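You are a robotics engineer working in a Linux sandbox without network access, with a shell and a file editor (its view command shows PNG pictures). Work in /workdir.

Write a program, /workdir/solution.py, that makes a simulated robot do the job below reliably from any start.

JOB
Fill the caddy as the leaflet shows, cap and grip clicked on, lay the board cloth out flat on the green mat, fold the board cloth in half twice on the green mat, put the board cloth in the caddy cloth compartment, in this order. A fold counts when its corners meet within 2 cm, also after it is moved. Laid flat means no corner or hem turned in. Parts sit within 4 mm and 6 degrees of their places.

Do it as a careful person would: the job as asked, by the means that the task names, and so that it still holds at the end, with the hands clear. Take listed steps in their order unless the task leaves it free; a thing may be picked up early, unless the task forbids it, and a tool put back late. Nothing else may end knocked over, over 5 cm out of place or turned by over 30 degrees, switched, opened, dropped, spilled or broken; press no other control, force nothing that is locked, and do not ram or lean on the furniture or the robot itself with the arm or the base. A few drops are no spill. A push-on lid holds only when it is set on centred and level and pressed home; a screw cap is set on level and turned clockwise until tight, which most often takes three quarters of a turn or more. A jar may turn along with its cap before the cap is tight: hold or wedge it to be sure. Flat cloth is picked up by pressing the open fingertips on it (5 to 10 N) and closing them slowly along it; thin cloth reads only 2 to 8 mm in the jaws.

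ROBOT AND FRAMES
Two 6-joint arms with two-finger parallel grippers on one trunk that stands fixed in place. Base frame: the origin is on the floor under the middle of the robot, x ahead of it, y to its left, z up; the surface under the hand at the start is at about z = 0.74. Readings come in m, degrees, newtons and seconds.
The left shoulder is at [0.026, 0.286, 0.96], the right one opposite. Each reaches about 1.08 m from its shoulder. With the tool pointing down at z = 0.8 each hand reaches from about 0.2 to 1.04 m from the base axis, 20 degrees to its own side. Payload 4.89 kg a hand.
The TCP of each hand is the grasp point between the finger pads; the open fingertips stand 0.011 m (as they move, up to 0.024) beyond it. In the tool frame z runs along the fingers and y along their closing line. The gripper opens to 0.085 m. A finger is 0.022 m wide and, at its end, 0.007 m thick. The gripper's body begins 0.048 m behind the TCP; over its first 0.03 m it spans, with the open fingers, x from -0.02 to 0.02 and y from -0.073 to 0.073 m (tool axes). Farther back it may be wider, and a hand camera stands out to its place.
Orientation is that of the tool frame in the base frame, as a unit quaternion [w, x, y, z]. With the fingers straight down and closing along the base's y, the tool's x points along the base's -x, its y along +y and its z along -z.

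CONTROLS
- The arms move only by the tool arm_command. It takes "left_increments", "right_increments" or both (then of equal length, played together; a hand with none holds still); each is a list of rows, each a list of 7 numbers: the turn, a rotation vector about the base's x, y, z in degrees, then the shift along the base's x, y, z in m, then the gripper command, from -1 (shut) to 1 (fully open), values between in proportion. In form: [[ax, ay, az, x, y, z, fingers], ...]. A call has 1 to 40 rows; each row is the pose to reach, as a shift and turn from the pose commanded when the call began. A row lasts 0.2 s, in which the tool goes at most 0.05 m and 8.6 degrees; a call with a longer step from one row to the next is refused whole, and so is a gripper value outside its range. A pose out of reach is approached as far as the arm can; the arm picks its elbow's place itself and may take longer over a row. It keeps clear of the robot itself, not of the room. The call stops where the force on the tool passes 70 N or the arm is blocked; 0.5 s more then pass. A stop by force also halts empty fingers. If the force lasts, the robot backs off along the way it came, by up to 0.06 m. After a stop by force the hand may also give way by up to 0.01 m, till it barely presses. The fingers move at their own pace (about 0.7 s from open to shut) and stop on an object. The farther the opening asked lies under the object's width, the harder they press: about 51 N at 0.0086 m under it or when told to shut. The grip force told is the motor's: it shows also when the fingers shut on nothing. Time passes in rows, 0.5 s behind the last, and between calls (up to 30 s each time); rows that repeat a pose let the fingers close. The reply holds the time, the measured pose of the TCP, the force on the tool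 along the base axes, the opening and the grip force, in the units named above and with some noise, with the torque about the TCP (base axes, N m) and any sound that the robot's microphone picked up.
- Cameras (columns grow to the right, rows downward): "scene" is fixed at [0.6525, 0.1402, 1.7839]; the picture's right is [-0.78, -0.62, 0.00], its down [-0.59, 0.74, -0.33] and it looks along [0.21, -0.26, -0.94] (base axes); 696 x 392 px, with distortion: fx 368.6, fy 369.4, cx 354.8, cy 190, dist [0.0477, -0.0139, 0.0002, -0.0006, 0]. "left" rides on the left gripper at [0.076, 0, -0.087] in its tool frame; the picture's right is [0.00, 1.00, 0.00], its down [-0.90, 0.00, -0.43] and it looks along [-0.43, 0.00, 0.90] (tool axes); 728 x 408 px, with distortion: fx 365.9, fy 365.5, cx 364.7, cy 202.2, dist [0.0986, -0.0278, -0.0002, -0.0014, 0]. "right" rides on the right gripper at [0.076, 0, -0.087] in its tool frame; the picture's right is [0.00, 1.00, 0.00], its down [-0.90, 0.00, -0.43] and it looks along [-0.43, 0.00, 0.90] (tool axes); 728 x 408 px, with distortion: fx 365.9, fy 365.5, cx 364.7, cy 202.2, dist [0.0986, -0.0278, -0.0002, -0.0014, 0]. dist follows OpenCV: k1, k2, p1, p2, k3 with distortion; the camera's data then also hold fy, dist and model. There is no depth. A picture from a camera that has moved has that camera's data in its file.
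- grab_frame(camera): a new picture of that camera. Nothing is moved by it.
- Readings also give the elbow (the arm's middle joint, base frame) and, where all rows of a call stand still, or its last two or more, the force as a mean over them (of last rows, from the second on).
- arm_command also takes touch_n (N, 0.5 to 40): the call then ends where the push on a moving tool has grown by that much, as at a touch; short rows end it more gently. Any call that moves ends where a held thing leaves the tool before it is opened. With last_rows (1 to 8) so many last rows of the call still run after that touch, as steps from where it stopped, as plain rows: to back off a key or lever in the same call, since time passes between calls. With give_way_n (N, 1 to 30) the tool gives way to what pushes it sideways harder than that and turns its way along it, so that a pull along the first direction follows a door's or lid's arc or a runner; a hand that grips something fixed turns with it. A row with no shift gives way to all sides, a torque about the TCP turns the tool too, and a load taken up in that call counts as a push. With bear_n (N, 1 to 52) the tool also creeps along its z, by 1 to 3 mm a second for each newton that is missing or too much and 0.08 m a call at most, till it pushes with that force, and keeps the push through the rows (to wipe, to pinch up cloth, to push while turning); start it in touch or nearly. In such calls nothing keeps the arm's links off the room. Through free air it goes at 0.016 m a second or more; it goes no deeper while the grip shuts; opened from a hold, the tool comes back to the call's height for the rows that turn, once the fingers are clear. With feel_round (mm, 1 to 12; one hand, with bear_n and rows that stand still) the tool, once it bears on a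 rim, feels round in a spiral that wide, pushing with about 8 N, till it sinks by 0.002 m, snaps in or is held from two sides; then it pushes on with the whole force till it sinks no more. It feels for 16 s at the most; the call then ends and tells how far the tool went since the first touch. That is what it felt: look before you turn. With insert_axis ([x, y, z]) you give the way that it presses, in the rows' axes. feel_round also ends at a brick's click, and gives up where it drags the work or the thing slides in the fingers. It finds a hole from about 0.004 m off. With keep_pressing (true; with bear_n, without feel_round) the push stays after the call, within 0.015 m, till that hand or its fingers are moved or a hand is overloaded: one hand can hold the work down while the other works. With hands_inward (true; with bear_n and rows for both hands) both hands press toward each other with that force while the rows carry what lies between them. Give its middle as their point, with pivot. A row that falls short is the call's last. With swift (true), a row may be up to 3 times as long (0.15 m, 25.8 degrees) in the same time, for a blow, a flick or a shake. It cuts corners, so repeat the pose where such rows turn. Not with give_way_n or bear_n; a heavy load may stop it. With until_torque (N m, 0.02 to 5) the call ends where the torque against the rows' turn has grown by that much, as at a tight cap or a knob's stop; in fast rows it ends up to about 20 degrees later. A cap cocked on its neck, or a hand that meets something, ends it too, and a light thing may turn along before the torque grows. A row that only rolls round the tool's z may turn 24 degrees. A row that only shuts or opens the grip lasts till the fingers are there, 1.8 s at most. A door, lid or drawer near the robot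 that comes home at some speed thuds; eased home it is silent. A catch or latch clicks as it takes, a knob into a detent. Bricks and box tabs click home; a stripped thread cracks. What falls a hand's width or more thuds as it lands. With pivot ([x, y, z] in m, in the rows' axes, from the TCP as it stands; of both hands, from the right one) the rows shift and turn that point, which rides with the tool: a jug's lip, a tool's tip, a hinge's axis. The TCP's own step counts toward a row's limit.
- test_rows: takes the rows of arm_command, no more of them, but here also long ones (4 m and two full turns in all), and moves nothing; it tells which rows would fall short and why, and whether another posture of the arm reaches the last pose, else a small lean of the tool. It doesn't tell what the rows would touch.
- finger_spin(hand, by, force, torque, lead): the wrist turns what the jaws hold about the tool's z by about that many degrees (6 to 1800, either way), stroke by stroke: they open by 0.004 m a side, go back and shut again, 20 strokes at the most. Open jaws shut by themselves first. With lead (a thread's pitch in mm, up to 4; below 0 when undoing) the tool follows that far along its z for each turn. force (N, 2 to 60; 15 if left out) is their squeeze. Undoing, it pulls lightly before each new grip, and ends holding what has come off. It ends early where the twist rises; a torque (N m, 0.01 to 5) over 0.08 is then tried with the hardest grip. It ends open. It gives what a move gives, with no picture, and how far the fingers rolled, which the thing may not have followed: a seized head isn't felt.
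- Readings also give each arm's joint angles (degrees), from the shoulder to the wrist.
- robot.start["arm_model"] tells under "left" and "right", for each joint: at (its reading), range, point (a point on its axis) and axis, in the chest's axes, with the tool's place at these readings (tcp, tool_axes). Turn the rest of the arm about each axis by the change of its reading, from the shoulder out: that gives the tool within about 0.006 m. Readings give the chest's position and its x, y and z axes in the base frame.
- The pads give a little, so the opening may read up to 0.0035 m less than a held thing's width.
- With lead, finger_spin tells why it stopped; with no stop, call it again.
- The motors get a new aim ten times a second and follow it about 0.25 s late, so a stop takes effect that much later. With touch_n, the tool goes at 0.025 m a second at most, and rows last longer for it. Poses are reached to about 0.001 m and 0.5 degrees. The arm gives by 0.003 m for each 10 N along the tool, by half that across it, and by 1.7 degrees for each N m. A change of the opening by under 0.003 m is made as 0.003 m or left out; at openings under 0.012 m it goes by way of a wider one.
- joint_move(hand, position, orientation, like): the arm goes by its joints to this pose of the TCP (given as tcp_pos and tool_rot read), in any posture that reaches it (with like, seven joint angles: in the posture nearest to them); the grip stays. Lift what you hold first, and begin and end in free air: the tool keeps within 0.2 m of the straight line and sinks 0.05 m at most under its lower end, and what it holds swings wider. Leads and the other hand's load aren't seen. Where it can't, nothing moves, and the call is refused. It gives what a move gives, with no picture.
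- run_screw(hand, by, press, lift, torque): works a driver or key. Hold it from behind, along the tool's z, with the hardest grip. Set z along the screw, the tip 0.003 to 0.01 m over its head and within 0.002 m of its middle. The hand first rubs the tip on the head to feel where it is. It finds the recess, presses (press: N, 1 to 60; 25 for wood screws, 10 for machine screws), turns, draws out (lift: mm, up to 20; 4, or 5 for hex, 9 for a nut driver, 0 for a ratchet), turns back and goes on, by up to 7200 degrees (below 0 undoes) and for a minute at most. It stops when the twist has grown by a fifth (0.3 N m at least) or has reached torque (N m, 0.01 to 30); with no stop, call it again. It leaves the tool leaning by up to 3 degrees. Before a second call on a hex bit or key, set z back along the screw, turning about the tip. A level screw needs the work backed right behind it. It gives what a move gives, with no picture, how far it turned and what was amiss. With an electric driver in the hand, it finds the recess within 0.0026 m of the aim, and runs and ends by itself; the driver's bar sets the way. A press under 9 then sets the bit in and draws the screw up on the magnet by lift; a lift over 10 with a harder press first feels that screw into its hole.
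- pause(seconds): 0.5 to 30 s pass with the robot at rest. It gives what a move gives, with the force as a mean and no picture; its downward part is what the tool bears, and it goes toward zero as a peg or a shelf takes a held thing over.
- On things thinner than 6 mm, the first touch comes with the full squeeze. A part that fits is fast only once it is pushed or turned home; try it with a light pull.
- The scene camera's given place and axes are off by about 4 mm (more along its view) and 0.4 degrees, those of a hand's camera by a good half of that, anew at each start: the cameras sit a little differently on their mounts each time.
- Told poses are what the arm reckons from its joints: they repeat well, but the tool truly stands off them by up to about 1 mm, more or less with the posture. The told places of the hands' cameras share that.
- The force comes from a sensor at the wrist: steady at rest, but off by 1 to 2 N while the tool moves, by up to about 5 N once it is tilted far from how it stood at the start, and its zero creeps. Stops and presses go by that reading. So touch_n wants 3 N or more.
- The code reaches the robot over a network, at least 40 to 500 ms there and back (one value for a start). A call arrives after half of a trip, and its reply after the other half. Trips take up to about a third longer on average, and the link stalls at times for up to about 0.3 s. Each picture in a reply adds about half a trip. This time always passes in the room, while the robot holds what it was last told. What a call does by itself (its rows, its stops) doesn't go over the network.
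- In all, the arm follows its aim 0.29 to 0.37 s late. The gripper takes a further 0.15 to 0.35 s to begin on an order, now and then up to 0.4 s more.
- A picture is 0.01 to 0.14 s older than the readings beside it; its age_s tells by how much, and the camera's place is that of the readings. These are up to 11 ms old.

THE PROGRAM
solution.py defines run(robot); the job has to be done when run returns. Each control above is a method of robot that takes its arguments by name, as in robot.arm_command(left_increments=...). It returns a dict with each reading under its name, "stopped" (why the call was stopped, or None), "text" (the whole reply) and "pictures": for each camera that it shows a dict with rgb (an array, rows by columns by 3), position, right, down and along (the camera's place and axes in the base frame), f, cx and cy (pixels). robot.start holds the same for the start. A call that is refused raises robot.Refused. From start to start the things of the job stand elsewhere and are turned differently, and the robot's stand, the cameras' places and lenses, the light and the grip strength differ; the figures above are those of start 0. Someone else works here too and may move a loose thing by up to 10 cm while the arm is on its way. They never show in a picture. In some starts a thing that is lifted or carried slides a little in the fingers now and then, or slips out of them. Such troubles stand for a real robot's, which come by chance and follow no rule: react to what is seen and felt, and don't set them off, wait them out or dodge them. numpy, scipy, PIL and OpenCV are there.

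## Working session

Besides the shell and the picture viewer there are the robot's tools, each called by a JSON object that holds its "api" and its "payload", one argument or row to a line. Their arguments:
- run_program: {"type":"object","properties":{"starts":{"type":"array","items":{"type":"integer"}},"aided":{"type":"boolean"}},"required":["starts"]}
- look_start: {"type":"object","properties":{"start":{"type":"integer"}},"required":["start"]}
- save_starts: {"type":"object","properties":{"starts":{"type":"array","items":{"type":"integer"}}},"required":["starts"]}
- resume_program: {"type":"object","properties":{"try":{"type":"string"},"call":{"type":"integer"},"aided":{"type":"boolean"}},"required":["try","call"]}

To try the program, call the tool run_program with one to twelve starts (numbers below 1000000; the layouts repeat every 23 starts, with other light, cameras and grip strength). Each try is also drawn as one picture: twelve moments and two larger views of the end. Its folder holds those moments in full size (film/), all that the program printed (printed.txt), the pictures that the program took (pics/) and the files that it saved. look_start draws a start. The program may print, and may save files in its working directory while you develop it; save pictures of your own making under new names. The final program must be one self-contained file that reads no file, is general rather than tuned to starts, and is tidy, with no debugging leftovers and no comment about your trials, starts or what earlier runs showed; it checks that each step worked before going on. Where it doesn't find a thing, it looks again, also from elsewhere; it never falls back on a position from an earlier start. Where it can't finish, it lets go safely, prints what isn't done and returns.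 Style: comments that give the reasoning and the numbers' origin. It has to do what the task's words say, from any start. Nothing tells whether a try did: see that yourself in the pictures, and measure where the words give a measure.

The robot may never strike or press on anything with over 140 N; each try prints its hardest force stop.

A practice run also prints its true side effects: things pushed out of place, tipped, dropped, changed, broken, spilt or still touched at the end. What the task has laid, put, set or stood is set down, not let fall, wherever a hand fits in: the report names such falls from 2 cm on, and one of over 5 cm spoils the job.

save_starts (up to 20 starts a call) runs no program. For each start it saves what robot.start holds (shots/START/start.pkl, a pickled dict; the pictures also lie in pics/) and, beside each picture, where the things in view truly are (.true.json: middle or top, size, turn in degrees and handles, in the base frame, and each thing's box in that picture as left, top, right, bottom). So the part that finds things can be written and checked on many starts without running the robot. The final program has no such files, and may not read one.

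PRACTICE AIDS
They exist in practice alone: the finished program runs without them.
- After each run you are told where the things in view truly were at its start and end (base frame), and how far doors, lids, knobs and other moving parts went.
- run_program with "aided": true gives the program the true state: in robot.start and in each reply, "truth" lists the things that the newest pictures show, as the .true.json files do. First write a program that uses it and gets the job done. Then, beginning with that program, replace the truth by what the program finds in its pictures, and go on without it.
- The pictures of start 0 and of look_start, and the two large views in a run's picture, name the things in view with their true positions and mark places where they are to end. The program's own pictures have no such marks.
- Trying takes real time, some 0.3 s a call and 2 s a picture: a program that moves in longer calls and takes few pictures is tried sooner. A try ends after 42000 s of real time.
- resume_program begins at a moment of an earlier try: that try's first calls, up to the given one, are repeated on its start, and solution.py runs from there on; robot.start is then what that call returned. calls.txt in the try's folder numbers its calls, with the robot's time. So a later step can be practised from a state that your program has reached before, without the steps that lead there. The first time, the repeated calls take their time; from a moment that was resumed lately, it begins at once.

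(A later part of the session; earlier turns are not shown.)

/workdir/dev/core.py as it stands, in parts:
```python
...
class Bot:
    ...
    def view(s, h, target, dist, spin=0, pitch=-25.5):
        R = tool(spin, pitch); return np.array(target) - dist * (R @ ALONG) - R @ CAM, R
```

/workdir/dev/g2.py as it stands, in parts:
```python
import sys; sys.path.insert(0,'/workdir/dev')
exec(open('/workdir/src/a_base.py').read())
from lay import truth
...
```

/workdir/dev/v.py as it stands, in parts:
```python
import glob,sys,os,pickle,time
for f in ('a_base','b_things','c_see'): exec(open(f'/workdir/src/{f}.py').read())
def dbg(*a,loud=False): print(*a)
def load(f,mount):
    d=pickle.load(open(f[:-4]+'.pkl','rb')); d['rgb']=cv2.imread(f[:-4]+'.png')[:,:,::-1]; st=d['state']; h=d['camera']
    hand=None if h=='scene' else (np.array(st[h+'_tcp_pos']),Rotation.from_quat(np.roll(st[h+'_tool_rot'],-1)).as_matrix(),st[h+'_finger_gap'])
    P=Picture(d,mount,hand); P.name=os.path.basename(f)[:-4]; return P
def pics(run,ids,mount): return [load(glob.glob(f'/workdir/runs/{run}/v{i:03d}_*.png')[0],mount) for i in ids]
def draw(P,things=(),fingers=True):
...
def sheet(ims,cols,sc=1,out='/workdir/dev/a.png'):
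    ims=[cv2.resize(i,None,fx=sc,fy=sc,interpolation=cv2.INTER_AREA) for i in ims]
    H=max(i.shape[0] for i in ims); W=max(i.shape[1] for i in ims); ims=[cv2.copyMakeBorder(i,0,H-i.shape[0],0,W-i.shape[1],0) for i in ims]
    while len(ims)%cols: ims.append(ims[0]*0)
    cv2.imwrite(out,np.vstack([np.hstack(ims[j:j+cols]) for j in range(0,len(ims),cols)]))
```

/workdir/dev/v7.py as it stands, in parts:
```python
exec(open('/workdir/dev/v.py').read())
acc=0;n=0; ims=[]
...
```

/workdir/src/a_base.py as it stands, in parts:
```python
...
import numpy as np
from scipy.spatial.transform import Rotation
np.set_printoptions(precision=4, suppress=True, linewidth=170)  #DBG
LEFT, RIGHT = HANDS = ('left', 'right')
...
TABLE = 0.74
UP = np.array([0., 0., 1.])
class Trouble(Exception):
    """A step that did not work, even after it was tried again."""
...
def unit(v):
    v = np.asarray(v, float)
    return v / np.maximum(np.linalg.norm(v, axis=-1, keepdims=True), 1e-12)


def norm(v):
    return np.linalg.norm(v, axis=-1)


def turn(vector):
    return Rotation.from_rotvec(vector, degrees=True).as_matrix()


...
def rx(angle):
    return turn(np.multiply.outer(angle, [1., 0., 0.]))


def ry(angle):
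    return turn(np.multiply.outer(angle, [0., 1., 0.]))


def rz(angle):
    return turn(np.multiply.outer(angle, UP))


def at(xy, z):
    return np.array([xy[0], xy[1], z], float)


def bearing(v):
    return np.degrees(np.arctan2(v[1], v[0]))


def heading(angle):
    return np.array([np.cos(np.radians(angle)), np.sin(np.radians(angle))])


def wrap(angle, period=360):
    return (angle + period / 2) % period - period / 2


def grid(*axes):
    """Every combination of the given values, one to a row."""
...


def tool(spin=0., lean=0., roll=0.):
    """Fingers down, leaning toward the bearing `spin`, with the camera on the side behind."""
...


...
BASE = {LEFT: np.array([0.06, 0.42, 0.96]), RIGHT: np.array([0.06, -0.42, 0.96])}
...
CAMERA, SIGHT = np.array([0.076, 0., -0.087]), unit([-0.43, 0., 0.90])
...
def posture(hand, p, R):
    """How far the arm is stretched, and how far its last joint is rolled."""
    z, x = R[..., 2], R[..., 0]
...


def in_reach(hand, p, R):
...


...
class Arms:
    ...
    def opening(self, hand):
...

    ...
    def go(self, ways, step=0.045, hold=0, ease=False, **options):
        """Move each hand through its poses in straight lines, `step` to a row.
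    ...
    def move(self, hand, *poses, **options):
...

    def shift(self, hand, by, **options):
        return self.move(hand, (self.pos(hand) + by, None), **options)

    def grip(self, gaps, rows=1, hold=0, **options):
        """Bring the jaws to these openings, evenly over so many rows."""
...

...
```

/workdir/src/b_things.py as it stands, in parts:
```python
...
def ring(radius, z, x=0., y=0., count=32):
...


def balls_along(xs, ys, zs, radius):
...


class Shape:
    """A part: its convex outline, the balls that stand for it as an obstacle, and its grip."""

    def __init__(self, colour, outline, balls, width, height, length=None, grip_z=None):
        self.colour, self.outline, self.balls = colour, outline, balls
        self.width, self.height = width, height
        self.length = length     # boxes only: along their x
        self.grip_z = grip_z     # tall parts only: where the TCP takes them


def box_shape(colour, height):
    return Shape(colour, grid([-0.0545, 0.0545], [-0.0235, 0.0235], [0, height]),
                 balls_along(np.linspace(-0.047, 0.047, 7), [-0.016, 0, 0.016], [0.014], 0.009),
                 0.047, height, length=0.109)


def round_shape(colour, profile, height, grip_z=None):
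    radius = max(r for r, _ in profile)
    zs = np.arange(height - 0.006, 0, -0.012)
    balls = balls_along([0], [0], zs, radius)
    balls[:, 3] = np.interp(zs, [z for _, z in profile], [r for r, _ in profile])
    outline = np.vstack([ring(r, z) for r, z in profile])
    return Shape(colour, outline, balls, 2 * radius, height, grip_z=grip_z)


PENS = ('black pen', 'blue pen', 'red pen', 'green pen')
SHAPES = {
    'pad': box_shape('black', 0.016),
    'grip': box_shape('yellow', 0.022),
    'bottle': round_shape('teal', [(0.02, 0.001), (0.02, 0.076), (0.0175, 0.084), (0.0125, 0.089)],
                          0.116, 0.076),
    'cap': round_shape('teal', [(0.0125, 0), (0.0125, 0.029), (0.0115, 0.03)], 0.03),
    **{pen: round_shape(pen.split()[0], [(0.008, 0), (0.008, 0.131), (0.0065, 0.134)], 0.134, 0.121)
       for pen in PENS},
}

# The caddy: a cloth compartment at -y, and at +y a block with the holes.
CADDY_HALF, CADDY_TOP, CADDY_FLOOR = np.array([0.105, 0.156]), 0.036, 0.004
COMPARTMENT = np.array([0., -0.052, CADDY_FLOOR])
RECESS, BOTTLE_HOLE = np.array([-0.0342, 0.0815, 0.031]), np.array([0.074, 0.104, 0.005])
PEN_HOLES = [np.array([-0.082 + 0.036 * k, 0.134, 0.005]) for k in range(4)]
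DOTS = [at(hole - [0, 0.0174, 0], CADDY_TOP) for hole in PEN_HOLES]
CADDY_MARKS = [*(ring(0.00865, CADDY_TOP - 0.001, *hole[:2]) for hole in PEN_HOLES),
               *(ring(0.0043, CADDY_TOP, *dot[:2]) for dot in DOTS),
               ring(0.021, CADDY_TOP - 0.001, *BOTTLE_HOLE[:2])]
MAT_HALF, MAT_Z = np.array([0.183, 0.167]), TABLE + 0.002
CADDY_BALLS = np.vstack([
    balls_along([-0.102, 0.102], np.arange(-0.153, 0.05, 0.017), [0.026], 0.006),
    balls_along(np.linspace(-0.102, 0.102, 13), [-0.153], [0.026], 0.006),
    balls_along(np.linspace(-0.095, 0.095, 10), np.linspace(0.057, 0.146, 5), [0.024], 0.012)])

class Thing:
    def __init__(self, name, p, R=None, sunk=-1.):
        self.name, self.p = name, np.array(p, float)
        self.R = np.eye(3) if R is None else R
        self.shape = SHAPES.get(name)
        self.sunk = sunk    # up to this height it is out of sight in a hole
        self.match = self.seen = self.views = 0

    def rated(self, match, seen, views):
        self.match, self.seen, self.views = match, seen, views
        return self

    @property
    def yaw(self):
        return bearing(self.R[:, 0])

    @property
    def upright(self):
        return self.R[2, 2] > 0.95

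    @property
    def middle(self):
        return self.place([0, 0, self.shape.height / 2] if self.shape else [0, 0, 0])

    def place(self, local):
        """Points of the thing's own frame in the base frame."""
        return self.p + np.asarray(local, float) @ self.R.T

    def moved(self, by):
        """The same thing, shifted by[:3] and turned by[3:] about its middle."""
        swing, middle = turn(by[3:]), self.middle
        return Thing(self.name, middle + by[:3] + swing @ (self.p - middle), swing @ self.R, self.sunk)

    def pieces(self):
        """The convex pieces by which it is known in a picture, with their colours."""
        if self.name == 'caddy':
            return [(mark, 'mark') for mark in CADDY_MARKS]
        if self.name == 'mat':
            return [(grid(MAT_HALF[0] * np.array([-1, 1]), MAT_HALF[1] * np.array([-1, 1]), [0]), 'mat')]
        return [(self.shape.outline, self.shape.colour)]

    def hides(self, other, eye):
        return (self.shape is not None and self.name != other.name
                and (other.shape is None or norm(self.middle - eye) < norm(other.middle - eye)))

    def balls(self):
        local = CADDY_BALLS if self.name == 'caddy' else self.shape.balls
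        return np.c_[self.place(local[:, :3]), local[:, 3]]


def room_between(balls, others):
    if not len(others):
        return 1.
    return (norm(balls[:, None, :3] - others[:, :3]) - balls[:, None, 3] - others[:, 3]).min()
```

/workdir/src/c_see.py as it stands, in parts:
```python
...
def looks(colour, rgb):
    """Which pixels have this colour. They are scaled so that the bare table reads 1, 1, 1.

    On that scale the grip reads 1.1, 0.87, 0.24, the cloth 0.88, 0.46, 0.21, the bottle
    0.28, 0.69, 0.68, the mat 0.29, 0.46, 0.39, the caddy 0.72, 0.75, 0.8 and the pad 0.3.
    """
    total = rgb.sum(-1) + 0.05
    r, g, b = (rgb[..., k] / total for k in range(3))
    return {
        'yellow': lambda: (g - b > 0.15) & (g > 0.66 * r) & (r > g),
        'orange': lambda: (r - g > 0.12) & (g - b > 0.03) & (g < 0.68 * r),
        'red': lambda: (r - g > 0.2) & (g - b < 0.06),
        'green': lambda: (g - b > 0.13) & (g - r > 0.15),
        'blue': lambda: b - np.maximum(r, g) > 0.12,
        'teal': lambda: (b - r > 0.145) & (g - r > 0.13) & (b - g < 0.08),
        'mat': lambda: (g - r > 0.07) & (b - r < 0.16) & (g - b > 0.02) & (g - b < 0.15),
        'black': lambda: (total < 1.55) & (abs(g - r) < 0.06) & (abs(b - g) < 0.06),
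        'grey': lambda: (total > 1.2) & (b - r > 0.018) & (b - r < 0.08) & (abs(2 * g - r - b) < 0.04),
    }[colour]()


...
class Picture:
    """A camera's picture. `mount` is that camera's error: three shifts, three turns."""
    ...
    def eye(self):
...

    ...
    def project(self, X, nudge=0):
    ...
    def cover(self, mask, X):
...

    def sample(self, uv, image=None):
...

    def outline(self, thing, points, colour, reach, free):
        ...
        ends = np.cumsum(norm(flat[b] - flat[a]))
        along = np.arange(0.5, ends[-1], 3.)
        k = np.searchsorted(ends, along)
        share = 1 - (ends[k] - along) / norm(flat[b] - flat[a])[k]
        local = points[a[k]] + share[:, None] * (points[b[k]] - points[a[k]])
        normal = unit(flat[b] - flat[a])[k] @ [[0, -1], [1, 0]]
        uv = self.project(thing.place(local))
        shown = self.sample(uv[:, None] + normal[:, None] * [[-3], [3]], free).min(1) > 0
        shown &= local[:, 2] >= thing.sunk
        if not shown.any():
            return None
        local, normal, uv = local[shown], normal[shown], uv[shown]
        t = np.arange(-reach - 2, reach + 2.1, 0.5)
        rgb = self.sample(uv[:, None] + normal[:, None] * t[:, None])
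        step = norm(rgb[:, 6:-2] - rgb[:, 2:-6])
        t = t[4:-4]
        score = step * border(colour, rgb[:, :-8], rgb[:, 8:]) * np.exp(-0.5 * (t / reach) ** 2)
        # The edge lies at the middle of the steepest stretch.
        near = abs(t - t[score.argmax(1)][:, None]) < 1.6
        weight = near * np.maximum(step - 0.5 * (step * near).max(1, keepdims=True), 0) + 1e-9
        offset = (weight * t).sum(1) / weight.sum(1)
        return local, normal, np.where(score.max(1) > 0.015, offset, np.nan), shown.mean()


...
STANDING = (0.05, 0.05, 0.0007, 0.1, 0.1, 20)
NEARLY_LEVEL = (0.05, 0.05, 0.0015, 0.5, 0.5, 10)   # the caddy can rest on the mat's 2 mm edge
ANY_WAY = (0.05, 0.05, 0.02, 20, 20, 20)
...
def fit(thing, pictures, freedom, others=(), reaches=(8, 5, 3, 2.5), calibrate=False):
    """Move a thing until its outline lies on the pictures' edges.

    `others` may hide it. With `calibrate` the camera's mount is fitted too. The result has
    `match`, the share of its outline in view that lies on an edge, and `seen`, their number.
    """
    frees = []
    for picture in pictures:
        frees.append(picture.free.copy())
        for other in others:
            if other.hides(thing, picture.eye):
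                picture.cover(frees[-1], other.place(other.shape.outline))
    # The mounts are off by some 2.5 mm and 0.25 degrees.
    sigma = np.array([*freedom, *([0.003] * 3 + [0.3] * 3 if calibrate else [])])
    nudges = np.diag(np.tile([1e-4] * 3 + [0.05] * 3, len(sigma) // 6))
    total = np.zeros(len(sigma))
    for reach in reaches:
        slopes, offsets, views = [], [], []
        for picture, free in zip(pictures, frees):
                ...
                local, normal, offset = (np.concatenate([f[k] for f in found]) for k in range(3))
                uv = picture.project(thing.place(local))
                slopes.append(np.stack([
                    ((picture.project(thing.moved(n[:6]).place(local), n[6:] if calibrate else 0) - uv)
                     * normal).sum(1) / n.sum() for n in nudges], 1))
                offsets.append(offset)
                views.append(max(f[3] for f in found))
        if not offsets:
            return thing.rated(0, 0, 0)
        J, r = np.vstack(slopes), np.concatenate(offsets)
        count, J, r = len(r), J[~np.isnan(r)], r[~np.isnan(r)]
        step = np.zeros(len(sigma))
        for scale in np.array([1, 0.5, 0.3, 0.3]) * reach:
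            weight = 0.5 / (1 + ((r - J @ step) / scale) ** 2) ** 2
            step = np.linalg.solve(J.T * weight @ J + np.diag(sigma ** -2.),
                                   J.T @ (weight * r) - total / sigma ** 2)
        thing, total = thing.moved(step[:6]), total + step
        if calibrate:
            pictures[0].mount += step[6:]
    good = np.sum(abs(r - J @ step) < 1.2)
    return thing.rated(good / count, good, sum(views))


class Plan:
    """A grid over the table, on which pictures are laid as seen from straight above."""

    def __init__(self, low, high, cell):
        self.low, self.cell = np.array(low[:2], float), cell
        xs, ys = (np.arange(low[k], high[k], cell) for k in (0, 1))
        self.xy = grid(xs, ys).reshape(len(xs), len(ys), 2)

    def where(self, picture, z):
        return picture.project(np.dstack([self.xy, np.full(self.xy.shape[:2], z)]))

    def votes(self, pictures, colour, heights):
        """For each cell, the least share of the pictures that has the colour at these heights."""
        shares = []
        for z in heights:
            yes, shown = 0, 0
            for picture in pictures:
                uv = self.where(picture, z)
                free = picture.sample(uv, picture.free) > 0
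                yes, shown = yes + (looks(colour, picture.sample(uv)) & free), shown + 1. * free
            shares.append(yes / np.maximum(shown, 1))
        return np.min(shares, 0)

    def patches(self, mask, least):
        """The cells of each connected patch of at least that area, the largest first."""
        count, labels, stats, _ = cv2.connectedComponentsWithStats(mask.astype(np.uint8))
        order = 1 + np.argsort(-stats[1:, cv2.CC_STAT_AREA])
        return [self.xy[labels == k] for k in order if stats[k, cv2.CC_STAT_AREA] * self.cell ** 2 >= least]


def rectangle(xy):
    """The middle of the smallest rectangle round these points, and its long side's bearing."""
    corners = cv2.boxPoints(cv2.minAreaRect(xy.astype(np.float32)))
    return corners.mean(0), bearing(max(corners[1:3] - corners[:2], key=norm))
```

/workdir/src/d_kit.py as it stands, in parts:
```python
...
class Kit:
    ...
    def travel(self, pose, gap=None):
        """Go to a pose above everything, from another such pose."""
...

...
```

View /workdir/dev/a.png

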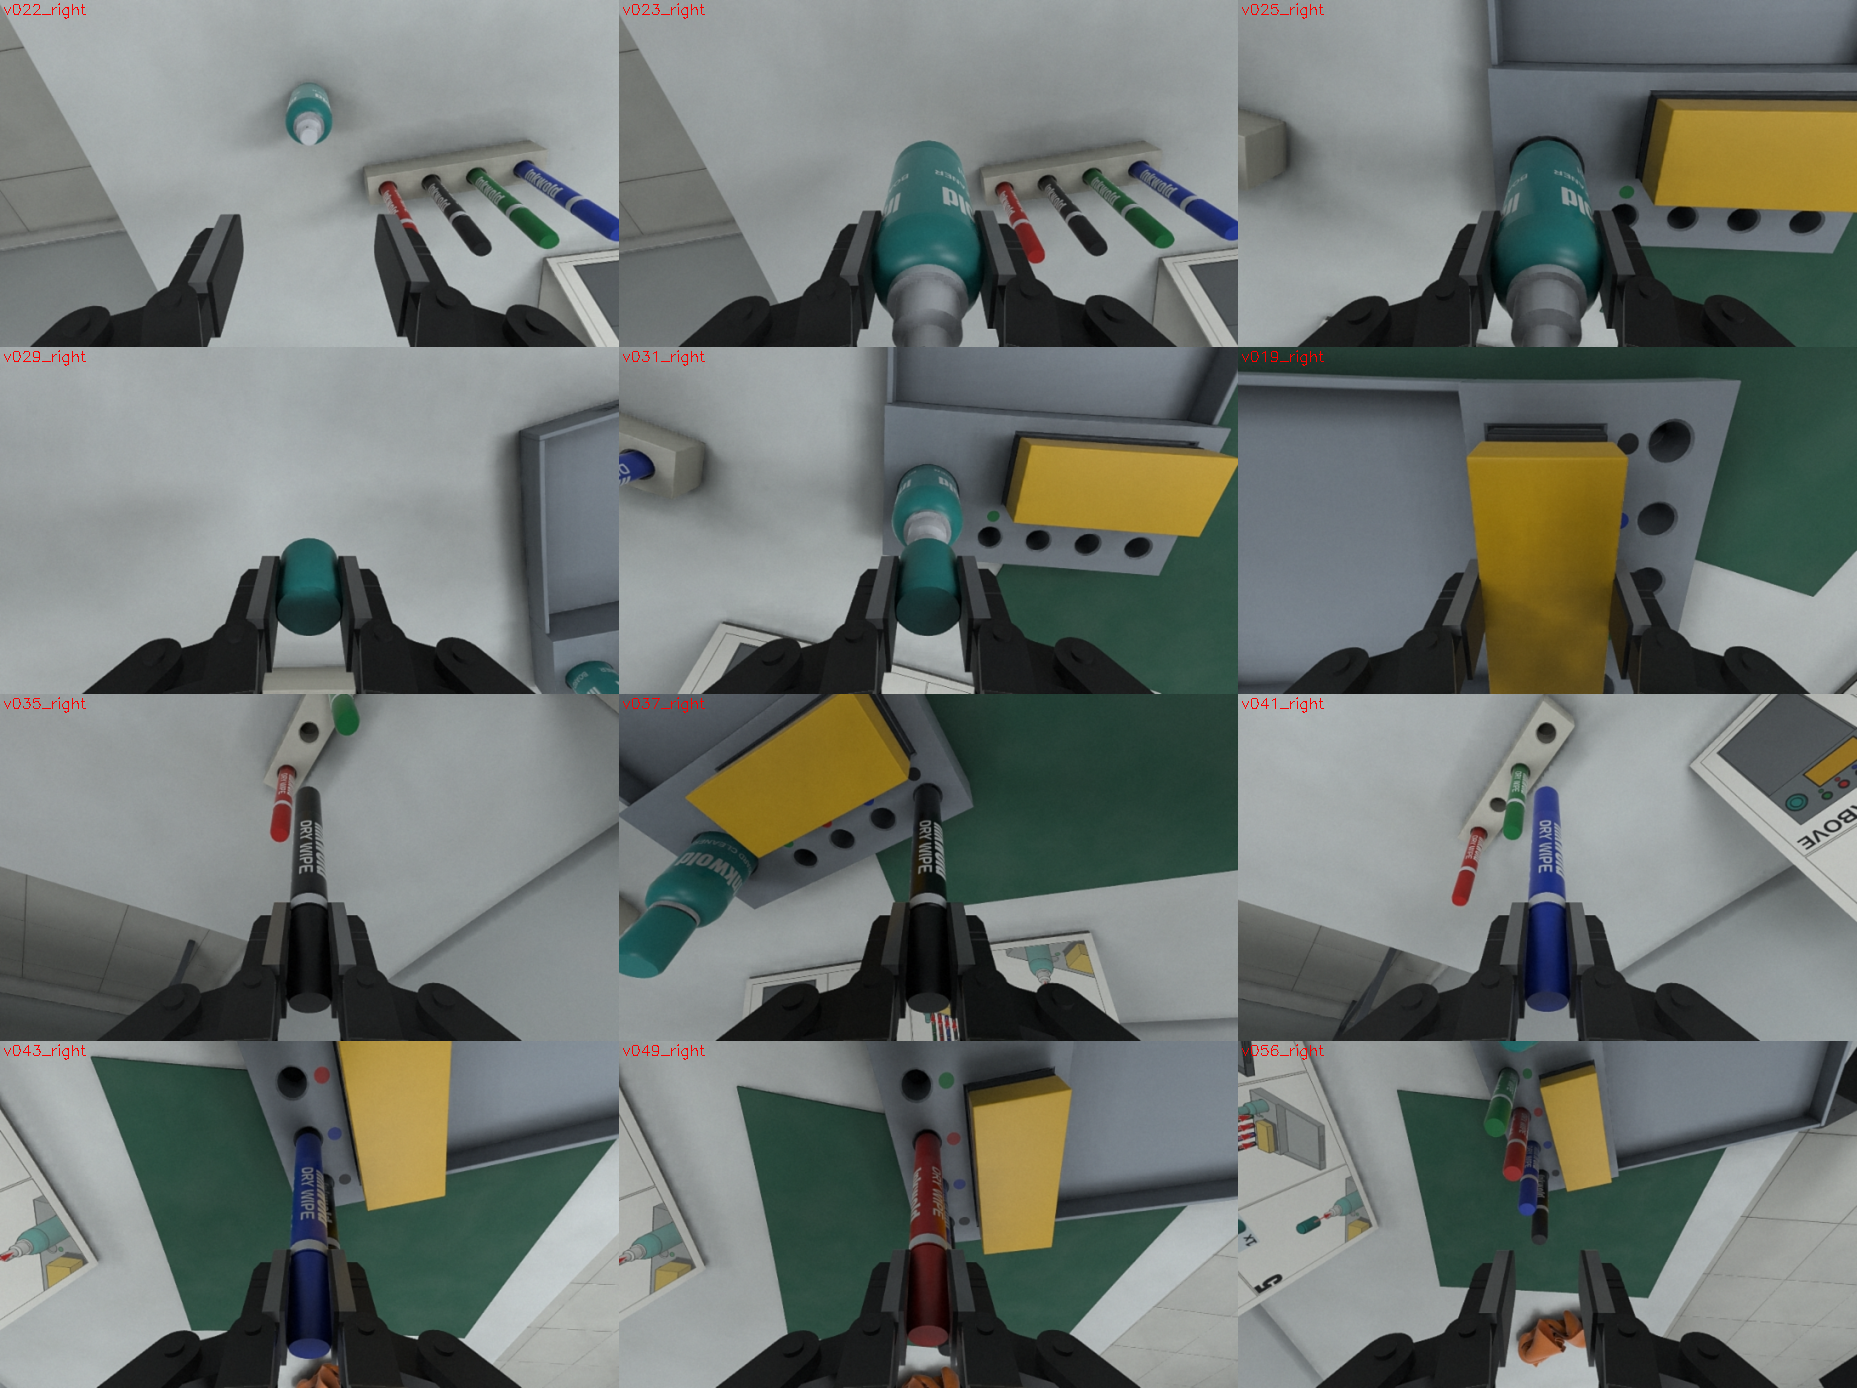

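```bash
cd /workdir && python3 - <<'EOF'
f='src/b_things.py'; s=open(f).read()
old=s[s.index("class Shape:"):s.index("# The caddy: a cloth")]
new='''class Shape:
    """A part: its convex outline, the balls that stand for it as an obstacle, and its grip."""

    def __init__(self, colour, outline, balls, width, height, length=None, grip_z=None,
                 plain=(), printed=()):
        self.colour, self.outline, self.balls = colour, outline, balls
        self.width, self.height = width, height
        self.length = length     # boxes only: along their x
        self.grip_z = grip_z     # tall parts only: where the TCP takes them
        self.plain = plain       # round parts only: heights that show the pure colour
        self.printed = printed   # spans of height where print or a white piece breaks the outline


def box_shape(colour, height, inset=0.):
    half = np.array([0.0545, 0.0235])
    outline = np.vstack([grid(*np.outer(half - inset, [-1, 1]), [0]),
                         grid(*np.outer(half, [-1, 1]), [0.008, height])])
    balls = balls_along(np.linspace(-0.047, 0.047, 7), [-0.016, 0, 0.016], [0.014], 0.009)
    return Shape(colour, outline, balls, 2 * half[1], height, length=2 * half[0])


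def round_shape(colour, profile, height, **more):
    radius = max(r for r, _ in profile)
    zs = np.arange(height - 0.006, 0, -0.012)
    balls = balls_along([0], [0], zs, radius)
    balls[:, 3] = np.interp(zs, [z for _, z in profile], [r for r, _ in profile])
    outline = np.vstack([ring(r, z) for r, z in profile])
    return Shape(colour, outline, balls, 2 * radius, height, **more)


PENS = ('black pen', 'blue pen', 'red pen', 'green pen')
PEN_BAND = 0.098    # the white ring under a pen's cap
SHAPES = {
    'pad': box_shape('black', 0.014, inset=0.0009),
    'grip': box_shape('yellow', 0.022),
    'bottle': round_shape('teal', [(0.02, 0.001), (0.02, 0.076), (0.0175, 0.084), (0.0125, 0.089)],
                          0.116, grip_z=0.076, plain=(0.01, 0.07, 0.08), printed=[(0.02, 0.062), (0.086, 1)]),
    'cap': round_shape('teal', [(0.0125, 0), (0.0125, 0.029), (0.0115, 0.03)], 0.03, plain=(0.01, 0.028)),
    **{pen: round_shape(pen.split()[0], [(0.008, 0), (0.008, 0.131), (0.0065, 0.134)], 0.134,
                        grip_z=0.121, plain=(0.115, 0.135), printed=[(0.035, 0.085), (0.093, 0.103)])
       for pen in PENS},
}
RACK_FLOOR, RACK_TOP = 0.005, 0.031

'''
s=s.replace(old,new)
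old=s[s.index("class Thing:"):s.index("def room_between")]
new='''class Thing:
    def __init__(self, name, p, R=None, sunk=-1., contents=()):
        self.name, self.p = name, np.array(p, float)
        self.R = np.eye(3) if R is None else R
        self.shape = SHAPES.get(name)
        self.sunk = sunk            # up to this height it is out of sight in a hole
        self.contents = contents    # the things that it carries, in its own frame
        self.match = self.views = 0

    def rated(self, match, views):
        self.match, self.views = match, views
        return self

    @property
    def yaw(self):
        return bearing(self.R[:, 0])

    @property
    def upright(self):
        return self.R[2, 2] > 0.95

    @property
    def middle(self):
        return self.place([0, 0, self.shape.height / 2] if self.shape else [0, 0, 0])

    def place(self, local):
        """Points of the thing's own frame in the base frame."""
        return self.p + np.asarray(local, float) @ self.R.T

    def posed(self, p, R):
        return Thing(self.name, p, R, self.sunk, self.contents)

    def out_of(self, p, R):
        """This thing, given in the frame (p, R), in the base frame."""
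        return self.posed(p + R @ self.p, R @ self.R)

    def into(self, p, R):
        return self.posed(R.T @ (self.p - p), R.T @ self.R)

    def carried(self):
        return [thing.out_of(self.p, self.R) for thing in self.contents]

    def moved(self, by):
        """The same thing, shifted by[:3] and turned by[3:] about its middle."""
        swing, middle = turn(by[3:]), self.middle
        return self.posed(middle + by[:3] + swing @ (self.p - middle), swing @ self.R)

    def pieces(self):
        """The convex pieces by which it is known in a picture, with their colours."""
        if self.name == 'caddy':
            return [(mark, 'mark') for mark in CADDY_MARKS]
        if self.name == 'mat':
            return [(grid(*np.outer(MAT_HALF, [-1, 1]), [0]), 'mat')]
        return [(self.shape.outline, self.shape.colour)]

    def hides(self, other, eye):
        return (self.shape is not None and self.name != other.name
                and (other.shape is None or norm(self.middle - eye) < norm(other.middle - eye)))

    def balls(self):
        local = CADDY_BALLS if self.name == 'caddy' else self.shape.balls
        return np.c_[self.place(local[:, :3]), local[:, 3]]


'''
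s=s.replace(old,new); open(f,'w').write(s)

f='src/c_see.py'; s=open(f).read()
s=s.replace('''        shown &= local[:, 2] >= thing.sunk
        if not shown.any():
            return None
''','''        clear = local[:, 2] >= thing.sunk
        for low, high in thing.shape.printed if thing.shape else ():
            clear &= (local[:, 2] < low) | (local[:, 2] > high)
        shown &= clear
        if not shown.any():
            return None
''').replace("np.nan), shown.mean()","np.nan), shown.sum() / clear.sum()")
s=s.replace("NEARLY_LEVEL = (0.05, 0.05, 0.0015, 0.5, 0.5, 10)   # the caddy can rest on the mat's 2 mm edge","LYING = (0.05, 0.05, 0.003, 0.5, 0.5, 20)           # on the table, the mat or the caddy's floor\nNEARLY_LEVEL = (0.05, 0.05, 0.001, 0.2, 0.2, 10)    # the caddy can rest on the mat's 2 mm edge")
s=s.replace("    `match`, the share of its outline in view that lies on an edge, and `seen`, their number.","    `match`, the share of its outline in view that lies on an edge, and `views`, the sum over\n    the pictures of the share that is in view.")
s=s.replace("        for other in others:\n","        for other in [*others, *thing.carried()]:\n")
s=s.replace("return thing.rated(0, 0, 0)","return thing.rated(0, 0)")
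s=s.replace('''    good = np.sum(abs(r - J @ step) < 1.2)
    return thing.rated(good / count, good, sum(views))''','''    return thing.rated(np.sum(abs(r - J @ step) < 1.3) / count, sum(views))''')
old=s[s.index("class Plan:"):]
new='''class Plan:
    """A grid over the table, on which pictures are laid as seen from straight above."""

    def __init__(self, low, high, cell):
        self.low, self.cell = np.array(low[:2], float), cell
        xs, ys = (np.arange(low[k], high[k], cell) for k in (0, 1))
        self.xy = grid(xs, ys).reshape(len(xs), len(ys), 2)

    def where(self, picture, z):
        return picture.project(np.dstack([self.xy, np.full(self.xy.shape[:2], z)]))

    def votes(self, pictures, colour, z):
        """For each cell, the share of the pictures that has the colour at this height."""
        yes, shown = 0, 0
        for picture in pictures:
            uv = self.where(picture, z)
            free = picture.sample(uv, picture.free) > 0
            yes, shown = yes + (looks(colour, picture.sample(uv)) & free), shown + 1. * free
        return (yes / np.maximum(shown, 1)).astype(np.float32)

    def read(self, image, xy):
        """The image's values at these places."""
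        index = np.clip(((xy - self.low) / self.cell).round().astype(int), 0, np.array(image.shape) - 1)
        return image[index[..., 0], index[..., 1]]

    def blur(self, image, width):
        return cv2.GaussianBlur(np.float32(image), (0, 0), width / self.cell)

    def disc(self, radius):
        size = 2 * round(radius / self.cell) + 1
        return cv2.getStructuringElement(cv2.MORPH_ELLIPSE, (size, size))

    def peaks(self, score, count, apart):
        top = (score == cv2.dilate(score, self.disc(apart))) & (score > 0.3 * score.max()) & (score > 0)
        return self.xy[top][np.argsort(-score[top])[:count]]

    def patches(self, mask, least, bridge):
        """The cells of each patch of at least that area, the largest first. Gaps are bridged."""
        mask = cv2.morphologyEx(np.uint8(mask), cv2.MORPH_CLOSE, self.disc(bridge / 2))
        _, labels, stats, _ = cv2.connectedComponentsWithStats(mask)
        areas = stats[1:, cv2.CC_STAT_AREA] * self.cell ** 2
        return [self.xy[labels == k + 1] for k in np.argsort(-areas) if areas[k] >= least]


def rectangle(xy):
    """The middle of the smallest rectangle round these points, and its long side's bearing."""
    corners = cv2.boxPoints(cv2.minAreaRect(xy.astype(np.float32)))
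    return corners.mean(0), bearing(max(corners[1:3] - corners[:2], key=norm))
'''
s=s.replace(old,new)
s=s.replace("""        'grey': lambda:""","""        'ink': lambda: total < 1.9,
        'grey': lambda:""")
open(f,'w').write(s)
EOF
cat > src/c_eyes.py <<'EOF'
# ---------------------------------------------------------------- finding things

PARK = {LEFT: (np.array([0.55, 0.55, 1.02]), tool()), RIGHT: (np.array([0.55, -0.45, 1.02]), tool())}
TABLE_EDGE = 0.585
FOUND = 0.6     # true outlines match to 0.75 or more, wrong ones to 0.5 at the most


def sight(hand, target, spin, distance):
    """The pose whose camera looks at the target from as nearly above as the arm can reach."""
    away = unit((target - BASE[hand]) * [1, 1, 0])
    for slant in range(0, 51, 5):
        swing = turn(slant * np.cross(away, UP))
        R = swing @ tool(spin, -20)     # the target shows above the fingers
        p = target + distance * swing @ UP - R @ CAMERA
        if in_reach(hand, p, R):
            break
    return p, R


def caddy_guesses(pictures, plan):
    """Its grey gives the caddy within 2 cm; the pattern of holes and dots does the rest."""
    grey = plan.votes(pictures, 'grey', TABLE + CADDY_TOP)
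    smooth = plan.blur(grey, 0.002)
    marks = np.array([mark.mean(0)[:2] for mark in CADDY_MARKS])
    between = np.vstack([marks[:8] + [0.018, 0], marks[:4] + [0, 0.016],
                         ring(0.026, 0, *BOTTLE_HOLE[:2], count=8)[:, :2]])
    shifts = np.arange(-0.024, 0.025, 0.003)
    for patch in plan.patches(grey > 0.5, 0.02, 0.025)[:2]:
        middle, along = rectangle(patch)
        for yaw in (along - 90, along + 90):
            poses = grid(shifts, shifts, np.arange(-9, 10, 1.5)) + [*middle, yaw]
            turned = rz(poses[:, 2])[:, :2, :2].transpose(0, 2, 1)
            score = (plan.read(smooth, poses[:, None, :2] + between @ turned).mean(1)
                     - plan.read(smooth, poses[:, None, :2] + marks @ turned).mean(1))
            for pose in poses[np.argsort(-score)[[0, 5, 20]]]:
                yield Thing('caddy', at(pose, TABLE + 0.001), rz(pose[2]))


def part_guesses(name, pictures, plan):
    """Rough poses for a part, standing or lying, from where the pictures have its colour."""
    shape = SHAPES[name]
    radius, top = shape.width / 2, shape.outline[:, 2].max()
    if shape.plain:
        # Pictures from different sides agree on the colour only where the part stands.
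        votes = np.mean([plan.votes(pictures, shape.colour, TABLE + z) for z in shape.plain], 0)
        for xy in plan.peaks(plan.blur(votes, 0.6 * radius) - plan.blur(votes, 2 * radius), 6, 0.008):
            yield (Thing(name, at(xy, TABLE + RACK_FLOOR), sunk=RACK_TOP - 0.003) if name in PENS
                   else Thing(name, at(xy, TABLE)))
    mask = plan.votes(pictures, shape.colour, TABLE + (top if shape.length else radius)) > 0.5
    for patch in plan.patches(mask, 0.3 * shape.width * (shape.length or top), 0.012)[:5]:
        middle, along = rectangle(patch)
        if shape.length:
            yield Thing(name, at(middle, TABLE), rz(along))
        else:
            for R in rz([along, along + 180]) @ ry(90):
                yield Thing(name, at(middle, TABLE + radius) - R[:, 2] * top / 2, R)


def freedom_of(thing):
    if thing.name == 'caddy':
        return NEARLY_LEVEL
    if thing.R[2, 2] > 0.9995:
        return STANDING
    return LYING if abs(thing.R[2, 2]) < 0.02 else ANY_WAY


def cap_first(pen, pictures):
    """A fallen pen's outline fits either way round; its white ring tells which."""
    other = pen.posed(pen.place([0, 0, pen.shape.height]), pen.R @ rx(180)).rated(pen.match, pen.views)

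    def whiteness(thing):
        band = thing.place(ring(0.003, PEN_BAND, count=6))[None]
        return sum(picture.sample(picture.project(band)).min(-1).min() for picture in pictures)

    return max(pen, other, key=whiteness)


class Eyes:
    """Keeps track of where things are. The kit is seen with the right hand's camera."""

    def __init__(self, arms):
        self.arms = arms
        self.mounts = {camera: np.zeros(6) for camera in (*HANDS, 'scene')}
        self.things = {}    # the caddy and the loose parts
        self.load = None    # what the right hand holds, in the tool's frame
        self.fixed = np.empty((0, 4))   # balls for the pens' rack and the leaflet
        self.mat = self.dots = None

    def snap(self, camera):
        arms = self.arms
        hand = (*arms.pose(camera), arms.opening(camera)) if camera in HANDS else None
        return Picture(arms.picture(camera), self.mounts[camera], hand)

    def look(self, hand, target, spin, distance):
        self.arms.travel(hand, sight(hand, target, spin, distance))
        return self.snap(hand)

    def around(self, hand, target, distance, spins=(-70, 0, 70)):
        """Pictures of a spot from several sides, beginning with the side that is nearest."""
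        if posture(hand, *self.arms.pose(hand))[1] * posture(hand, *sight(hand, target, spins[-1], distance))[1] > 0:
            spins = spins[::-1]
        return [self.look(hand, target, spin, distance) for spin in spins]

    def everything(self, *skip):
        things = list(self.things.values())
        if 'caddy' in self.things:
            things += self.things['caddy'].carried()
        return [thing for thing in things if thing.name not in skip]

    def obstacles(self, *skip):
        return np.vstack([self.fixed, *(thing.balls() for thing in self.everything(*skip))])

    def fit(self, thing, pictures, freedom=None, **options):
        others = list(self.things.values()) if thing.name == 'caddy' else self.everything()
        if self.load and len(pictures) == 1:
            others.append(self.load.out_of(*self.arms.pose(RIGHT)))
        return fit(thing, pictures, freedom or freedom_of(thing), others, **options)

    def on_mat(self, p, margin):
        return (abs((p - self.mat.p) @ self.mat.R)[..., :2] < MAT_HALF + margin).all(-1)

    # ---- searching

    def kit_plan(self):
        return Plan([TABLE_EDGE, self.mat.p[1] - 0.9], [1.22, self.mat.p[1] + 0.25], 0.003)

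    def sweep(self):
        """Overlapping pictures of the table from the mat's middle to its right end."""
        return [self.look(RIGHT, np.array([0.87, self.mat.p[1] + y, TABLE]), spin, 0.39) for y, spin in
                [(-0.68, 90), (-0.5, 90), (-0.32, 90), (-0.14, 90), (-0.14, -90), (-0.42, -90)]]

    def search(self, name, pictures, plan):
        """The pose that explains the pictures best, or None."""
        if name == 'caddy':
            contents = self.things[name].contents if name in self.things else ()
            guesses = [Thing(name, guess.p, guess.R, contents=contents) for guess in caddy_guesses(pictures, plan)]
        else:
            taken = [thing.balls() for thing in self.everything(name, 'caddy')]
            guesses = [guess for guess in part_guesses(name, pictures, plan)
                       if all(room_between(guess.balls(), balls) > -0.012 for balls in taken)]

        def worth(thing):
            return thing.match * min(thing.views / 1.2, 1) ** 0.5

        fits = sorted((self.fit(guess, pictures, reaches=(10, 6, 3, 2.5)) for guess in guesses), key=worth)
        if fits and name != 'caddy' and worth(fits[-1]) < 0.75:     # it may lean on something
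            leaning = [self.fit(guess, pictures, ANY_WAY, reaches=(14, 10, 6, 4, 3, 2.5)) for guess in fits[-3:]]
            fits += [thing for thing in sorted(leaning, key=worth) if worth(thing) > worth(fits[-1]) + 0.15]
        dbg('  search', name, [(round(f.match, 2), round(f.views, 1)) for f in fits[::-1][:4]], fits[-1].p if fits else None, fits[-1].R[2, 2] if fits else None)  #DBG
        if not fits or worth(fits[-1]) < FOUND:
            return None
        best = fits[-1]
        return cap_first(best, pictures) if name in PENS and not best.upright else best

    def find(self, name):
        """Look for a thing where it was, then all over the kit's side of the table."""
        found = None
        if name in self.things:
            spot = self.things[name].place([0, 0.1, 0] if name == 'caddy' else [0, 0, 0])
            pictures = self.around(RIGHT, at(spot, TABLE + 0.02), 0.36)
            found = self.search(name, pictures, self.kit_plan())
        found = found or self.search(name, self.sweep(), self.kit_plan())
        if not found:
            raise Trouble(f'the {name} is nowhere to be seen')
        self.things[name] = found
        return found

    def check(self, name, picture):
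        """Whether the picture has a thing about where it was; if so, its place is brought up to date."""
        before = self.things[name]
        now = self.fit(before, [picture], reaches=(10, 6, 3, 2.5))
        dbg('  check', name, 'match %.2f views %.2f' % (now.match, now.views), (now.p - before.p) * 1000, '%.1f' % wrap(now.yaw - before.yaw))  #DBG
        if now.views < 0.3:
            return True     # too little of it is in view to say otherwise
        if now.match >= FOUND:
            self.things[name] = now
        return now.match >= FOUND

    # ---- the first look

    def find_mat(self, scene):
        plan = Plan([TABLE_EDGE, -0.5], [1.2, 0.8], 0.003)
        patches = plan.patches(plan.votes([scene], 'mat', MAT_Z) > 0.5, 0.03, 0.01)
        if not patches:
            raise Trouble('the mat is nowhere to be seen')
        # The caddy may hide much of its right side, so the guess goes by the left and far edges.
        corner = np.percentile(patches[0], 99.5, axis=0)
        self.mat = fit(Thing('mat', at(corner - MAT_HALF, MAT_Z)), [scene], STANDING)

    def find_leaflet(self, scene):
        """Its print gives the line on which the leaflet stands; from there it leans back by 35 degrees."""
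        plan = Plan([self.mat.p[0] + MAT_HALF[0] + 0.01, self.mat.p[1] - 0.7], [1.3, self.mat.p[1] + 0.4], 0.004)
        for thing in self.everything():
            balls = thing.balls()
            scene.cover(scene.free, (balls[:, None, :3] + (balls[:, None, 3:] + 0.015) * ring(1, 0, count=8)).reshape(-1, 3))
        for ink in plan.patches(plan.votes([scene], 'ink', TABLE) > 0.5, 0.015, 0.08)[:1]:
            along = at(heading(wrap(rectangle(ink)[1] - 90, 90) + 90), 0)
            back = np.cross(along, UP)
            depth = ink @ back[:2]
            span = (ink @ along[:2])[depth < depth.min() + 0.06]
            spots = grid(np.arange(span.min() - 0.02, span.max() + 0.04, 0.03), np.arange(0.01, 0.27, 0.03))
            centres = (spots[:, :1] * along + (depth.min() + 0.01 + 0.7 * spots[:, 1:]) * back
                       + (TABLE + spots[:, 1:]) * UP)
            self.fixed = np.vstack([self.fixed, np.c_[centres, np.full(len(spots), 0.02)]])

    def read_dots(self, pictures):
        """Which pen goes into which hole."""
        spots = self.things['caddy'].place(DOTS)[None]
        votes = np.array([sum(looks(SHAPES[pen].colour, picture.sample(picture.project(spots)))[0]
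                              & (picture.sample(picture.project(spots), picture.free)[0] > 0)
                              for picture in pictures) for pen in PENS])
        self.dots = [PENS[k] for k in linear_sum_assignment(-votes.T)[1]]

    def survey(self):
        self.arms.go(PARK, hold=1)
        scene = self.snap('scene')
        self.find_mat(scene)
        pictures, plan = self.sweep(), self.kit_plan()
        caddy = self.search('caddy', pictures, plan) or self.find('caddy')
        # Close-ups of the holes from three sides tell how the camera sits on its mount.
        pictures += self.around(RIGHT, caddy.place([0, 0.11, CADDY_TOP]), 0.25, (-90, 0, 90))
        self.things['caddy'] = fit(caddy, pictures, NEARLY_LEVEL, reaches=(8, 5, 3, 2.5, 2.5), calibrate=True)
        self.read_dots(pictures)
        # Things of a colour of their own come first; they then rule out wrong guesses for the others.
        parts = ('grip', *PENS[1:], 'pad', 'bottle', PENS[0], 'cap')
        for name in parts:
            found = self.search(name, pictures, plan)
            if found:
                self.things[name] = found
        for name in parts:
            self.things[name] = self.fit(self.things[name], pictures) if name in self.things else self.find(name)
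        feet = np.array([self.things[pen].p[:2] for pen in PENS])
        middle, along = rectangle(feet)
        reach = norm(feet - middle).max() + 0.009
        rack = [[*(middle + t * heading(along)), TABLE + 0.015, 0.019] for t in np.linspace(-reach, reach, 13)]
        self.fixed = np.array(rack)
        self.find_leaflet(scene)
EOF
python3 - <<'EOF'
f='/workdir/src/a_base.py'; s=open(f).read()
s=s.replace("from scipy.spatial.transform import Rotation","from scipy.optimize import linear_sum_assignment\nfrom scipy.spatial.transform import Rotation")
s=s.replace('''    def shift(self, hand, by''','''    def travel(self, hand, *poses):
        """Move through free air, and come to rest."""
        if not self.move(hand, *poses, hold=1) and self.last['stopped']:
            raise Trouble(f'the {hand} hand was stopped on its way')

    def shift(self, hand, by''')
open(f,'w').write(s)
f='/workdir/dev/v.py'; s=open(f).read()
s=s.replace("('a_base','b_things','c_see')","('a_base','b_things','c_see','c_eyes')")
open(f,'w').write(s)
EOF
cat > dev/v8.py <<'EOF'
exec(open('/workdir/dev/v.py').read())
NAMES = {'kit caddy': 'caddy', 'eraser pad': 'pad', 'eraser grip': 'grip', 'cleaner bottle': 'bottle', 'spray cap': 'cap'}
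ims=[]
V=len(sys.argv)>1
if not V: dbg=lambda *a,**k:None
for s in [int(a) for a in sys.argv[1:]] or (1,2,3,5,6,8,9,11,13,16,21):
    run='042_start%d'%s
    class A: go=lambda *a,**k:None
    e=Eyes(A()); P=pics(run,range(2,11),e.mounts[RIGHT]); S=pics(run,[1],e.mounts['scene'])[0]
    T={t['name']:t for p in P+[S] for t in p.data['truth']}; y0=T['green mat']['top'][1]
    e.snap=lambda c:S; e.sweep=lambda:P[:6]; e.around=lambda *a:P[6:]
    t=time.time(); e.survey()
    tr={NAMES[n]:t for n,t in T.items() if n in NAMES}
    for k,n in enumerate(['blue','green','black','red']): tr[n+' pen']=dict(centre=[0.945,y0-0.444-0.046*k],yaw=0)
    print(s,'%.1fs'%(time.time()-t),'mat',((e.mat.p-T['green mat']['top'])*1000).round()[:2],round(e.mat.yaw,1),round(e.mat.match,2),[d[:2] for d in e.dots])
    print('    ',*['%s %.1f/%.2f'%(n[:3],norm(th.p[:2]-tr[n]['centre'][:2])*1000,th.match)+('/%.1f'%wrap(th.yaw-tr[n]['yaw'],180) if n in('pad','grip','caddy') else '')+('' if th.upright else '!!') for n,th in e.things.items()])
    im=draw(S); [cv2.circle(im,tuple(S.project(b[:3]).round().astype(int).tolist()),2,(0,0,255),-1) for b in e.fixed]; ims.append(im)
sheet(ims,3,0.8)
EOF
time python3 dev/v8.py
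```

```text
Traceback (most recent call last):
  File "/workdir/dev/v8.py", line 12, in <module>
    t=time.time(); e.survey()
                   ~~~~~~~~^^
  File "<string>", line 231, in survey
  File "<string>", line 164, in find
Trouble: the bottle is nowhere to be seen

real	0m4.168s
user	0m3.818s
sys	0m0.171s
```

```bash
cd /workdir && python3 dev/v8.py 1 2>&1 | cut -c1-200; cat > dev/v9.py <<'EOF'
exec(open('/workdir/dev/v.py').read())
def zoom(P,t,half=60,k=3):
    u,v=P.project(t.middle).round().astype(int); im=np.clip(P.rgb[:,:,::-1]*190,0,255).astype(np.uint8)
    M=np.array([[1,0,half-u],[0,1,half-v]],float)*k; M[:,2]+=1; im=cv2.warpAffine(im,M,(half*2*k,half*2*k),flags=cv2.INTER_CUBIC)
    for pts,c in t.pieces():
        o=P.outline(t,pts,c,2.5,P.free)
        if o is None: continue
        for q,d in zip(P.project(t.place(o[0])),o[2]): cv2.circle(im,tuple((q*k+M[:,2]).round().astype(int).tolist()),1,(0,255,0) if abs(d)<1.3 else (255,0,255) if np.isnan(d) else (0,0,255),-1)
    return im
if __name__=='__main__':
  ims=[]
  for s in (1,2,6,8,16):
    run='042_start%d'%s
    mount=np.zeros(6); P=pics(run,range(2,11),mount); T={t['name']:t for p in P for t in p.data['truth']}
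    c=T['kit caddy']; fit(Thing('caddy',at(c['centre'],0.741),rz(c['yaw'])),P,NEARLY_LEVEL,calibrate=True,reaches=(8,5,3,2.5,2.5))
    b=fit(Thing('bottle',at(T['cleaner bottle']['centre'],0.74)),P,STANDING); print(s,b.match,b.views,b.p-at(T['cleaner bottle']['centre'],0.74))
    Q=sorted(P,key=lambda p:-(p.outline(b,b.shape.outline,'teal',2.5,p.free) or [0]*4)[3])[:3]
    ims+=[zoom(p,b,50,3) for p in Q]
  sheet(ims,6)
EOF
python3 dev/v9.py
```

```text
  search caddy [(np.float64(0.66), np.float64(3.8)), (np.float64(0.66), np.float64(3.8)), (np.float64(0.66), np.float64(3.8)), (np.float64(0.13), np.float64(2.0))] [ 0.8167 -0.0526  0.7421] 0.99999633
  search grip [(np.float64(0.87), np.float64(2.8))] [ 1.0876 -0.3512  0.7393] 0.9999999716320528
  search blue pen [(np.float64(0.82), np.float64(2.4)), (np.float64(0.62), np.float64(2.3))] [ 0.9446 -0.3353  0.7411] 0.9999498210679509
  search red pen [(np.float64(0.69), np.float64(2.6))] [ 0.9447 -0.4739  0.7448] 0.9999999999144725
  search green pen [(np.float64(0.52), np.float64(2.2))] [ 0.9444 -0.382   0.7449] 0.999999999937906
  search pad [(np.float64(0.75), np.float64(1.6)), (np.float64(0.15), np.float64(5.1)), (np.float64(0.0), np.float64(4.5))] [ 0.7018 -0.4305  0.7399] 0.9999999991120572
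  search bottle [(np.float64(0.49), np.float64(3.0)), (np.float64(0.16), np.float64(2.8)), (np.float64(0.11), np.float64(1.5)), (np.float64(0.0), np.float64(5.0))] [ 0.8303 -0.4131  0.7399] 0.99999999
  search black pen [(np.float64(0.68), np.float64(3.0)), (np.float64(0.38), np.float64(1.4)), (np.float64(0.29), np.float64(1.5)), (np.float64(0.26), np.float64(1.2))] [ 0.9447 -0.4279  0.7447] 0.9999
  search cap [(np.float64(0.84), np.float64(3.0)), (np.float64(0.42), np.float64(3.0)), (np.float64(0.39), np.float64(3.0)), (np.float64(0.2), np.float64(3.0))] [ 0.9032 -0.4598  0.7397] 0.99999999803
  search green pen [(np.float64(0.69), np.float64(2.2)), (np.float64(0.53), np.float64(2.2))] [ 0.9548 -0.385   0.7413] 0.9972819403233897
  search bottle [(np.float64(0.49), np.float64(3.0)), (np.float64(0.13), np.float64(1.3)), (np.float64(0.0), np.float64(3.0))] [ 0.8303 -0.4131  0.7399] 0.9999999981125086
Traceback (most recent call last):
  File "/workdir/dev/v8.py", line 12, in <module>
    t=time.time(); e.survey()
                   ~~~~~~~~^^
  File "<string>", line 231, in survey
  File "<string>", line 164, in find
Trouble: the bottle is nowhere to be seen
1 0.48344370860927155 3.0 [ 0.0003 -0.0001 -0.0002]
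2 0.43197278911564624 4.573807697225419 [0.0001 0.0011 0.0004]
6 0.45251396648044695 2.931109022556391 [ 0.003  -0.0002  0.0001]
8 0.6123595505617978 2.754281949934124 [ 0.0012  0.0001 -0.0003]
16 0.5038167938931297 2.1077513286922676 [-0.001  -0.0006 -0.0003]
```

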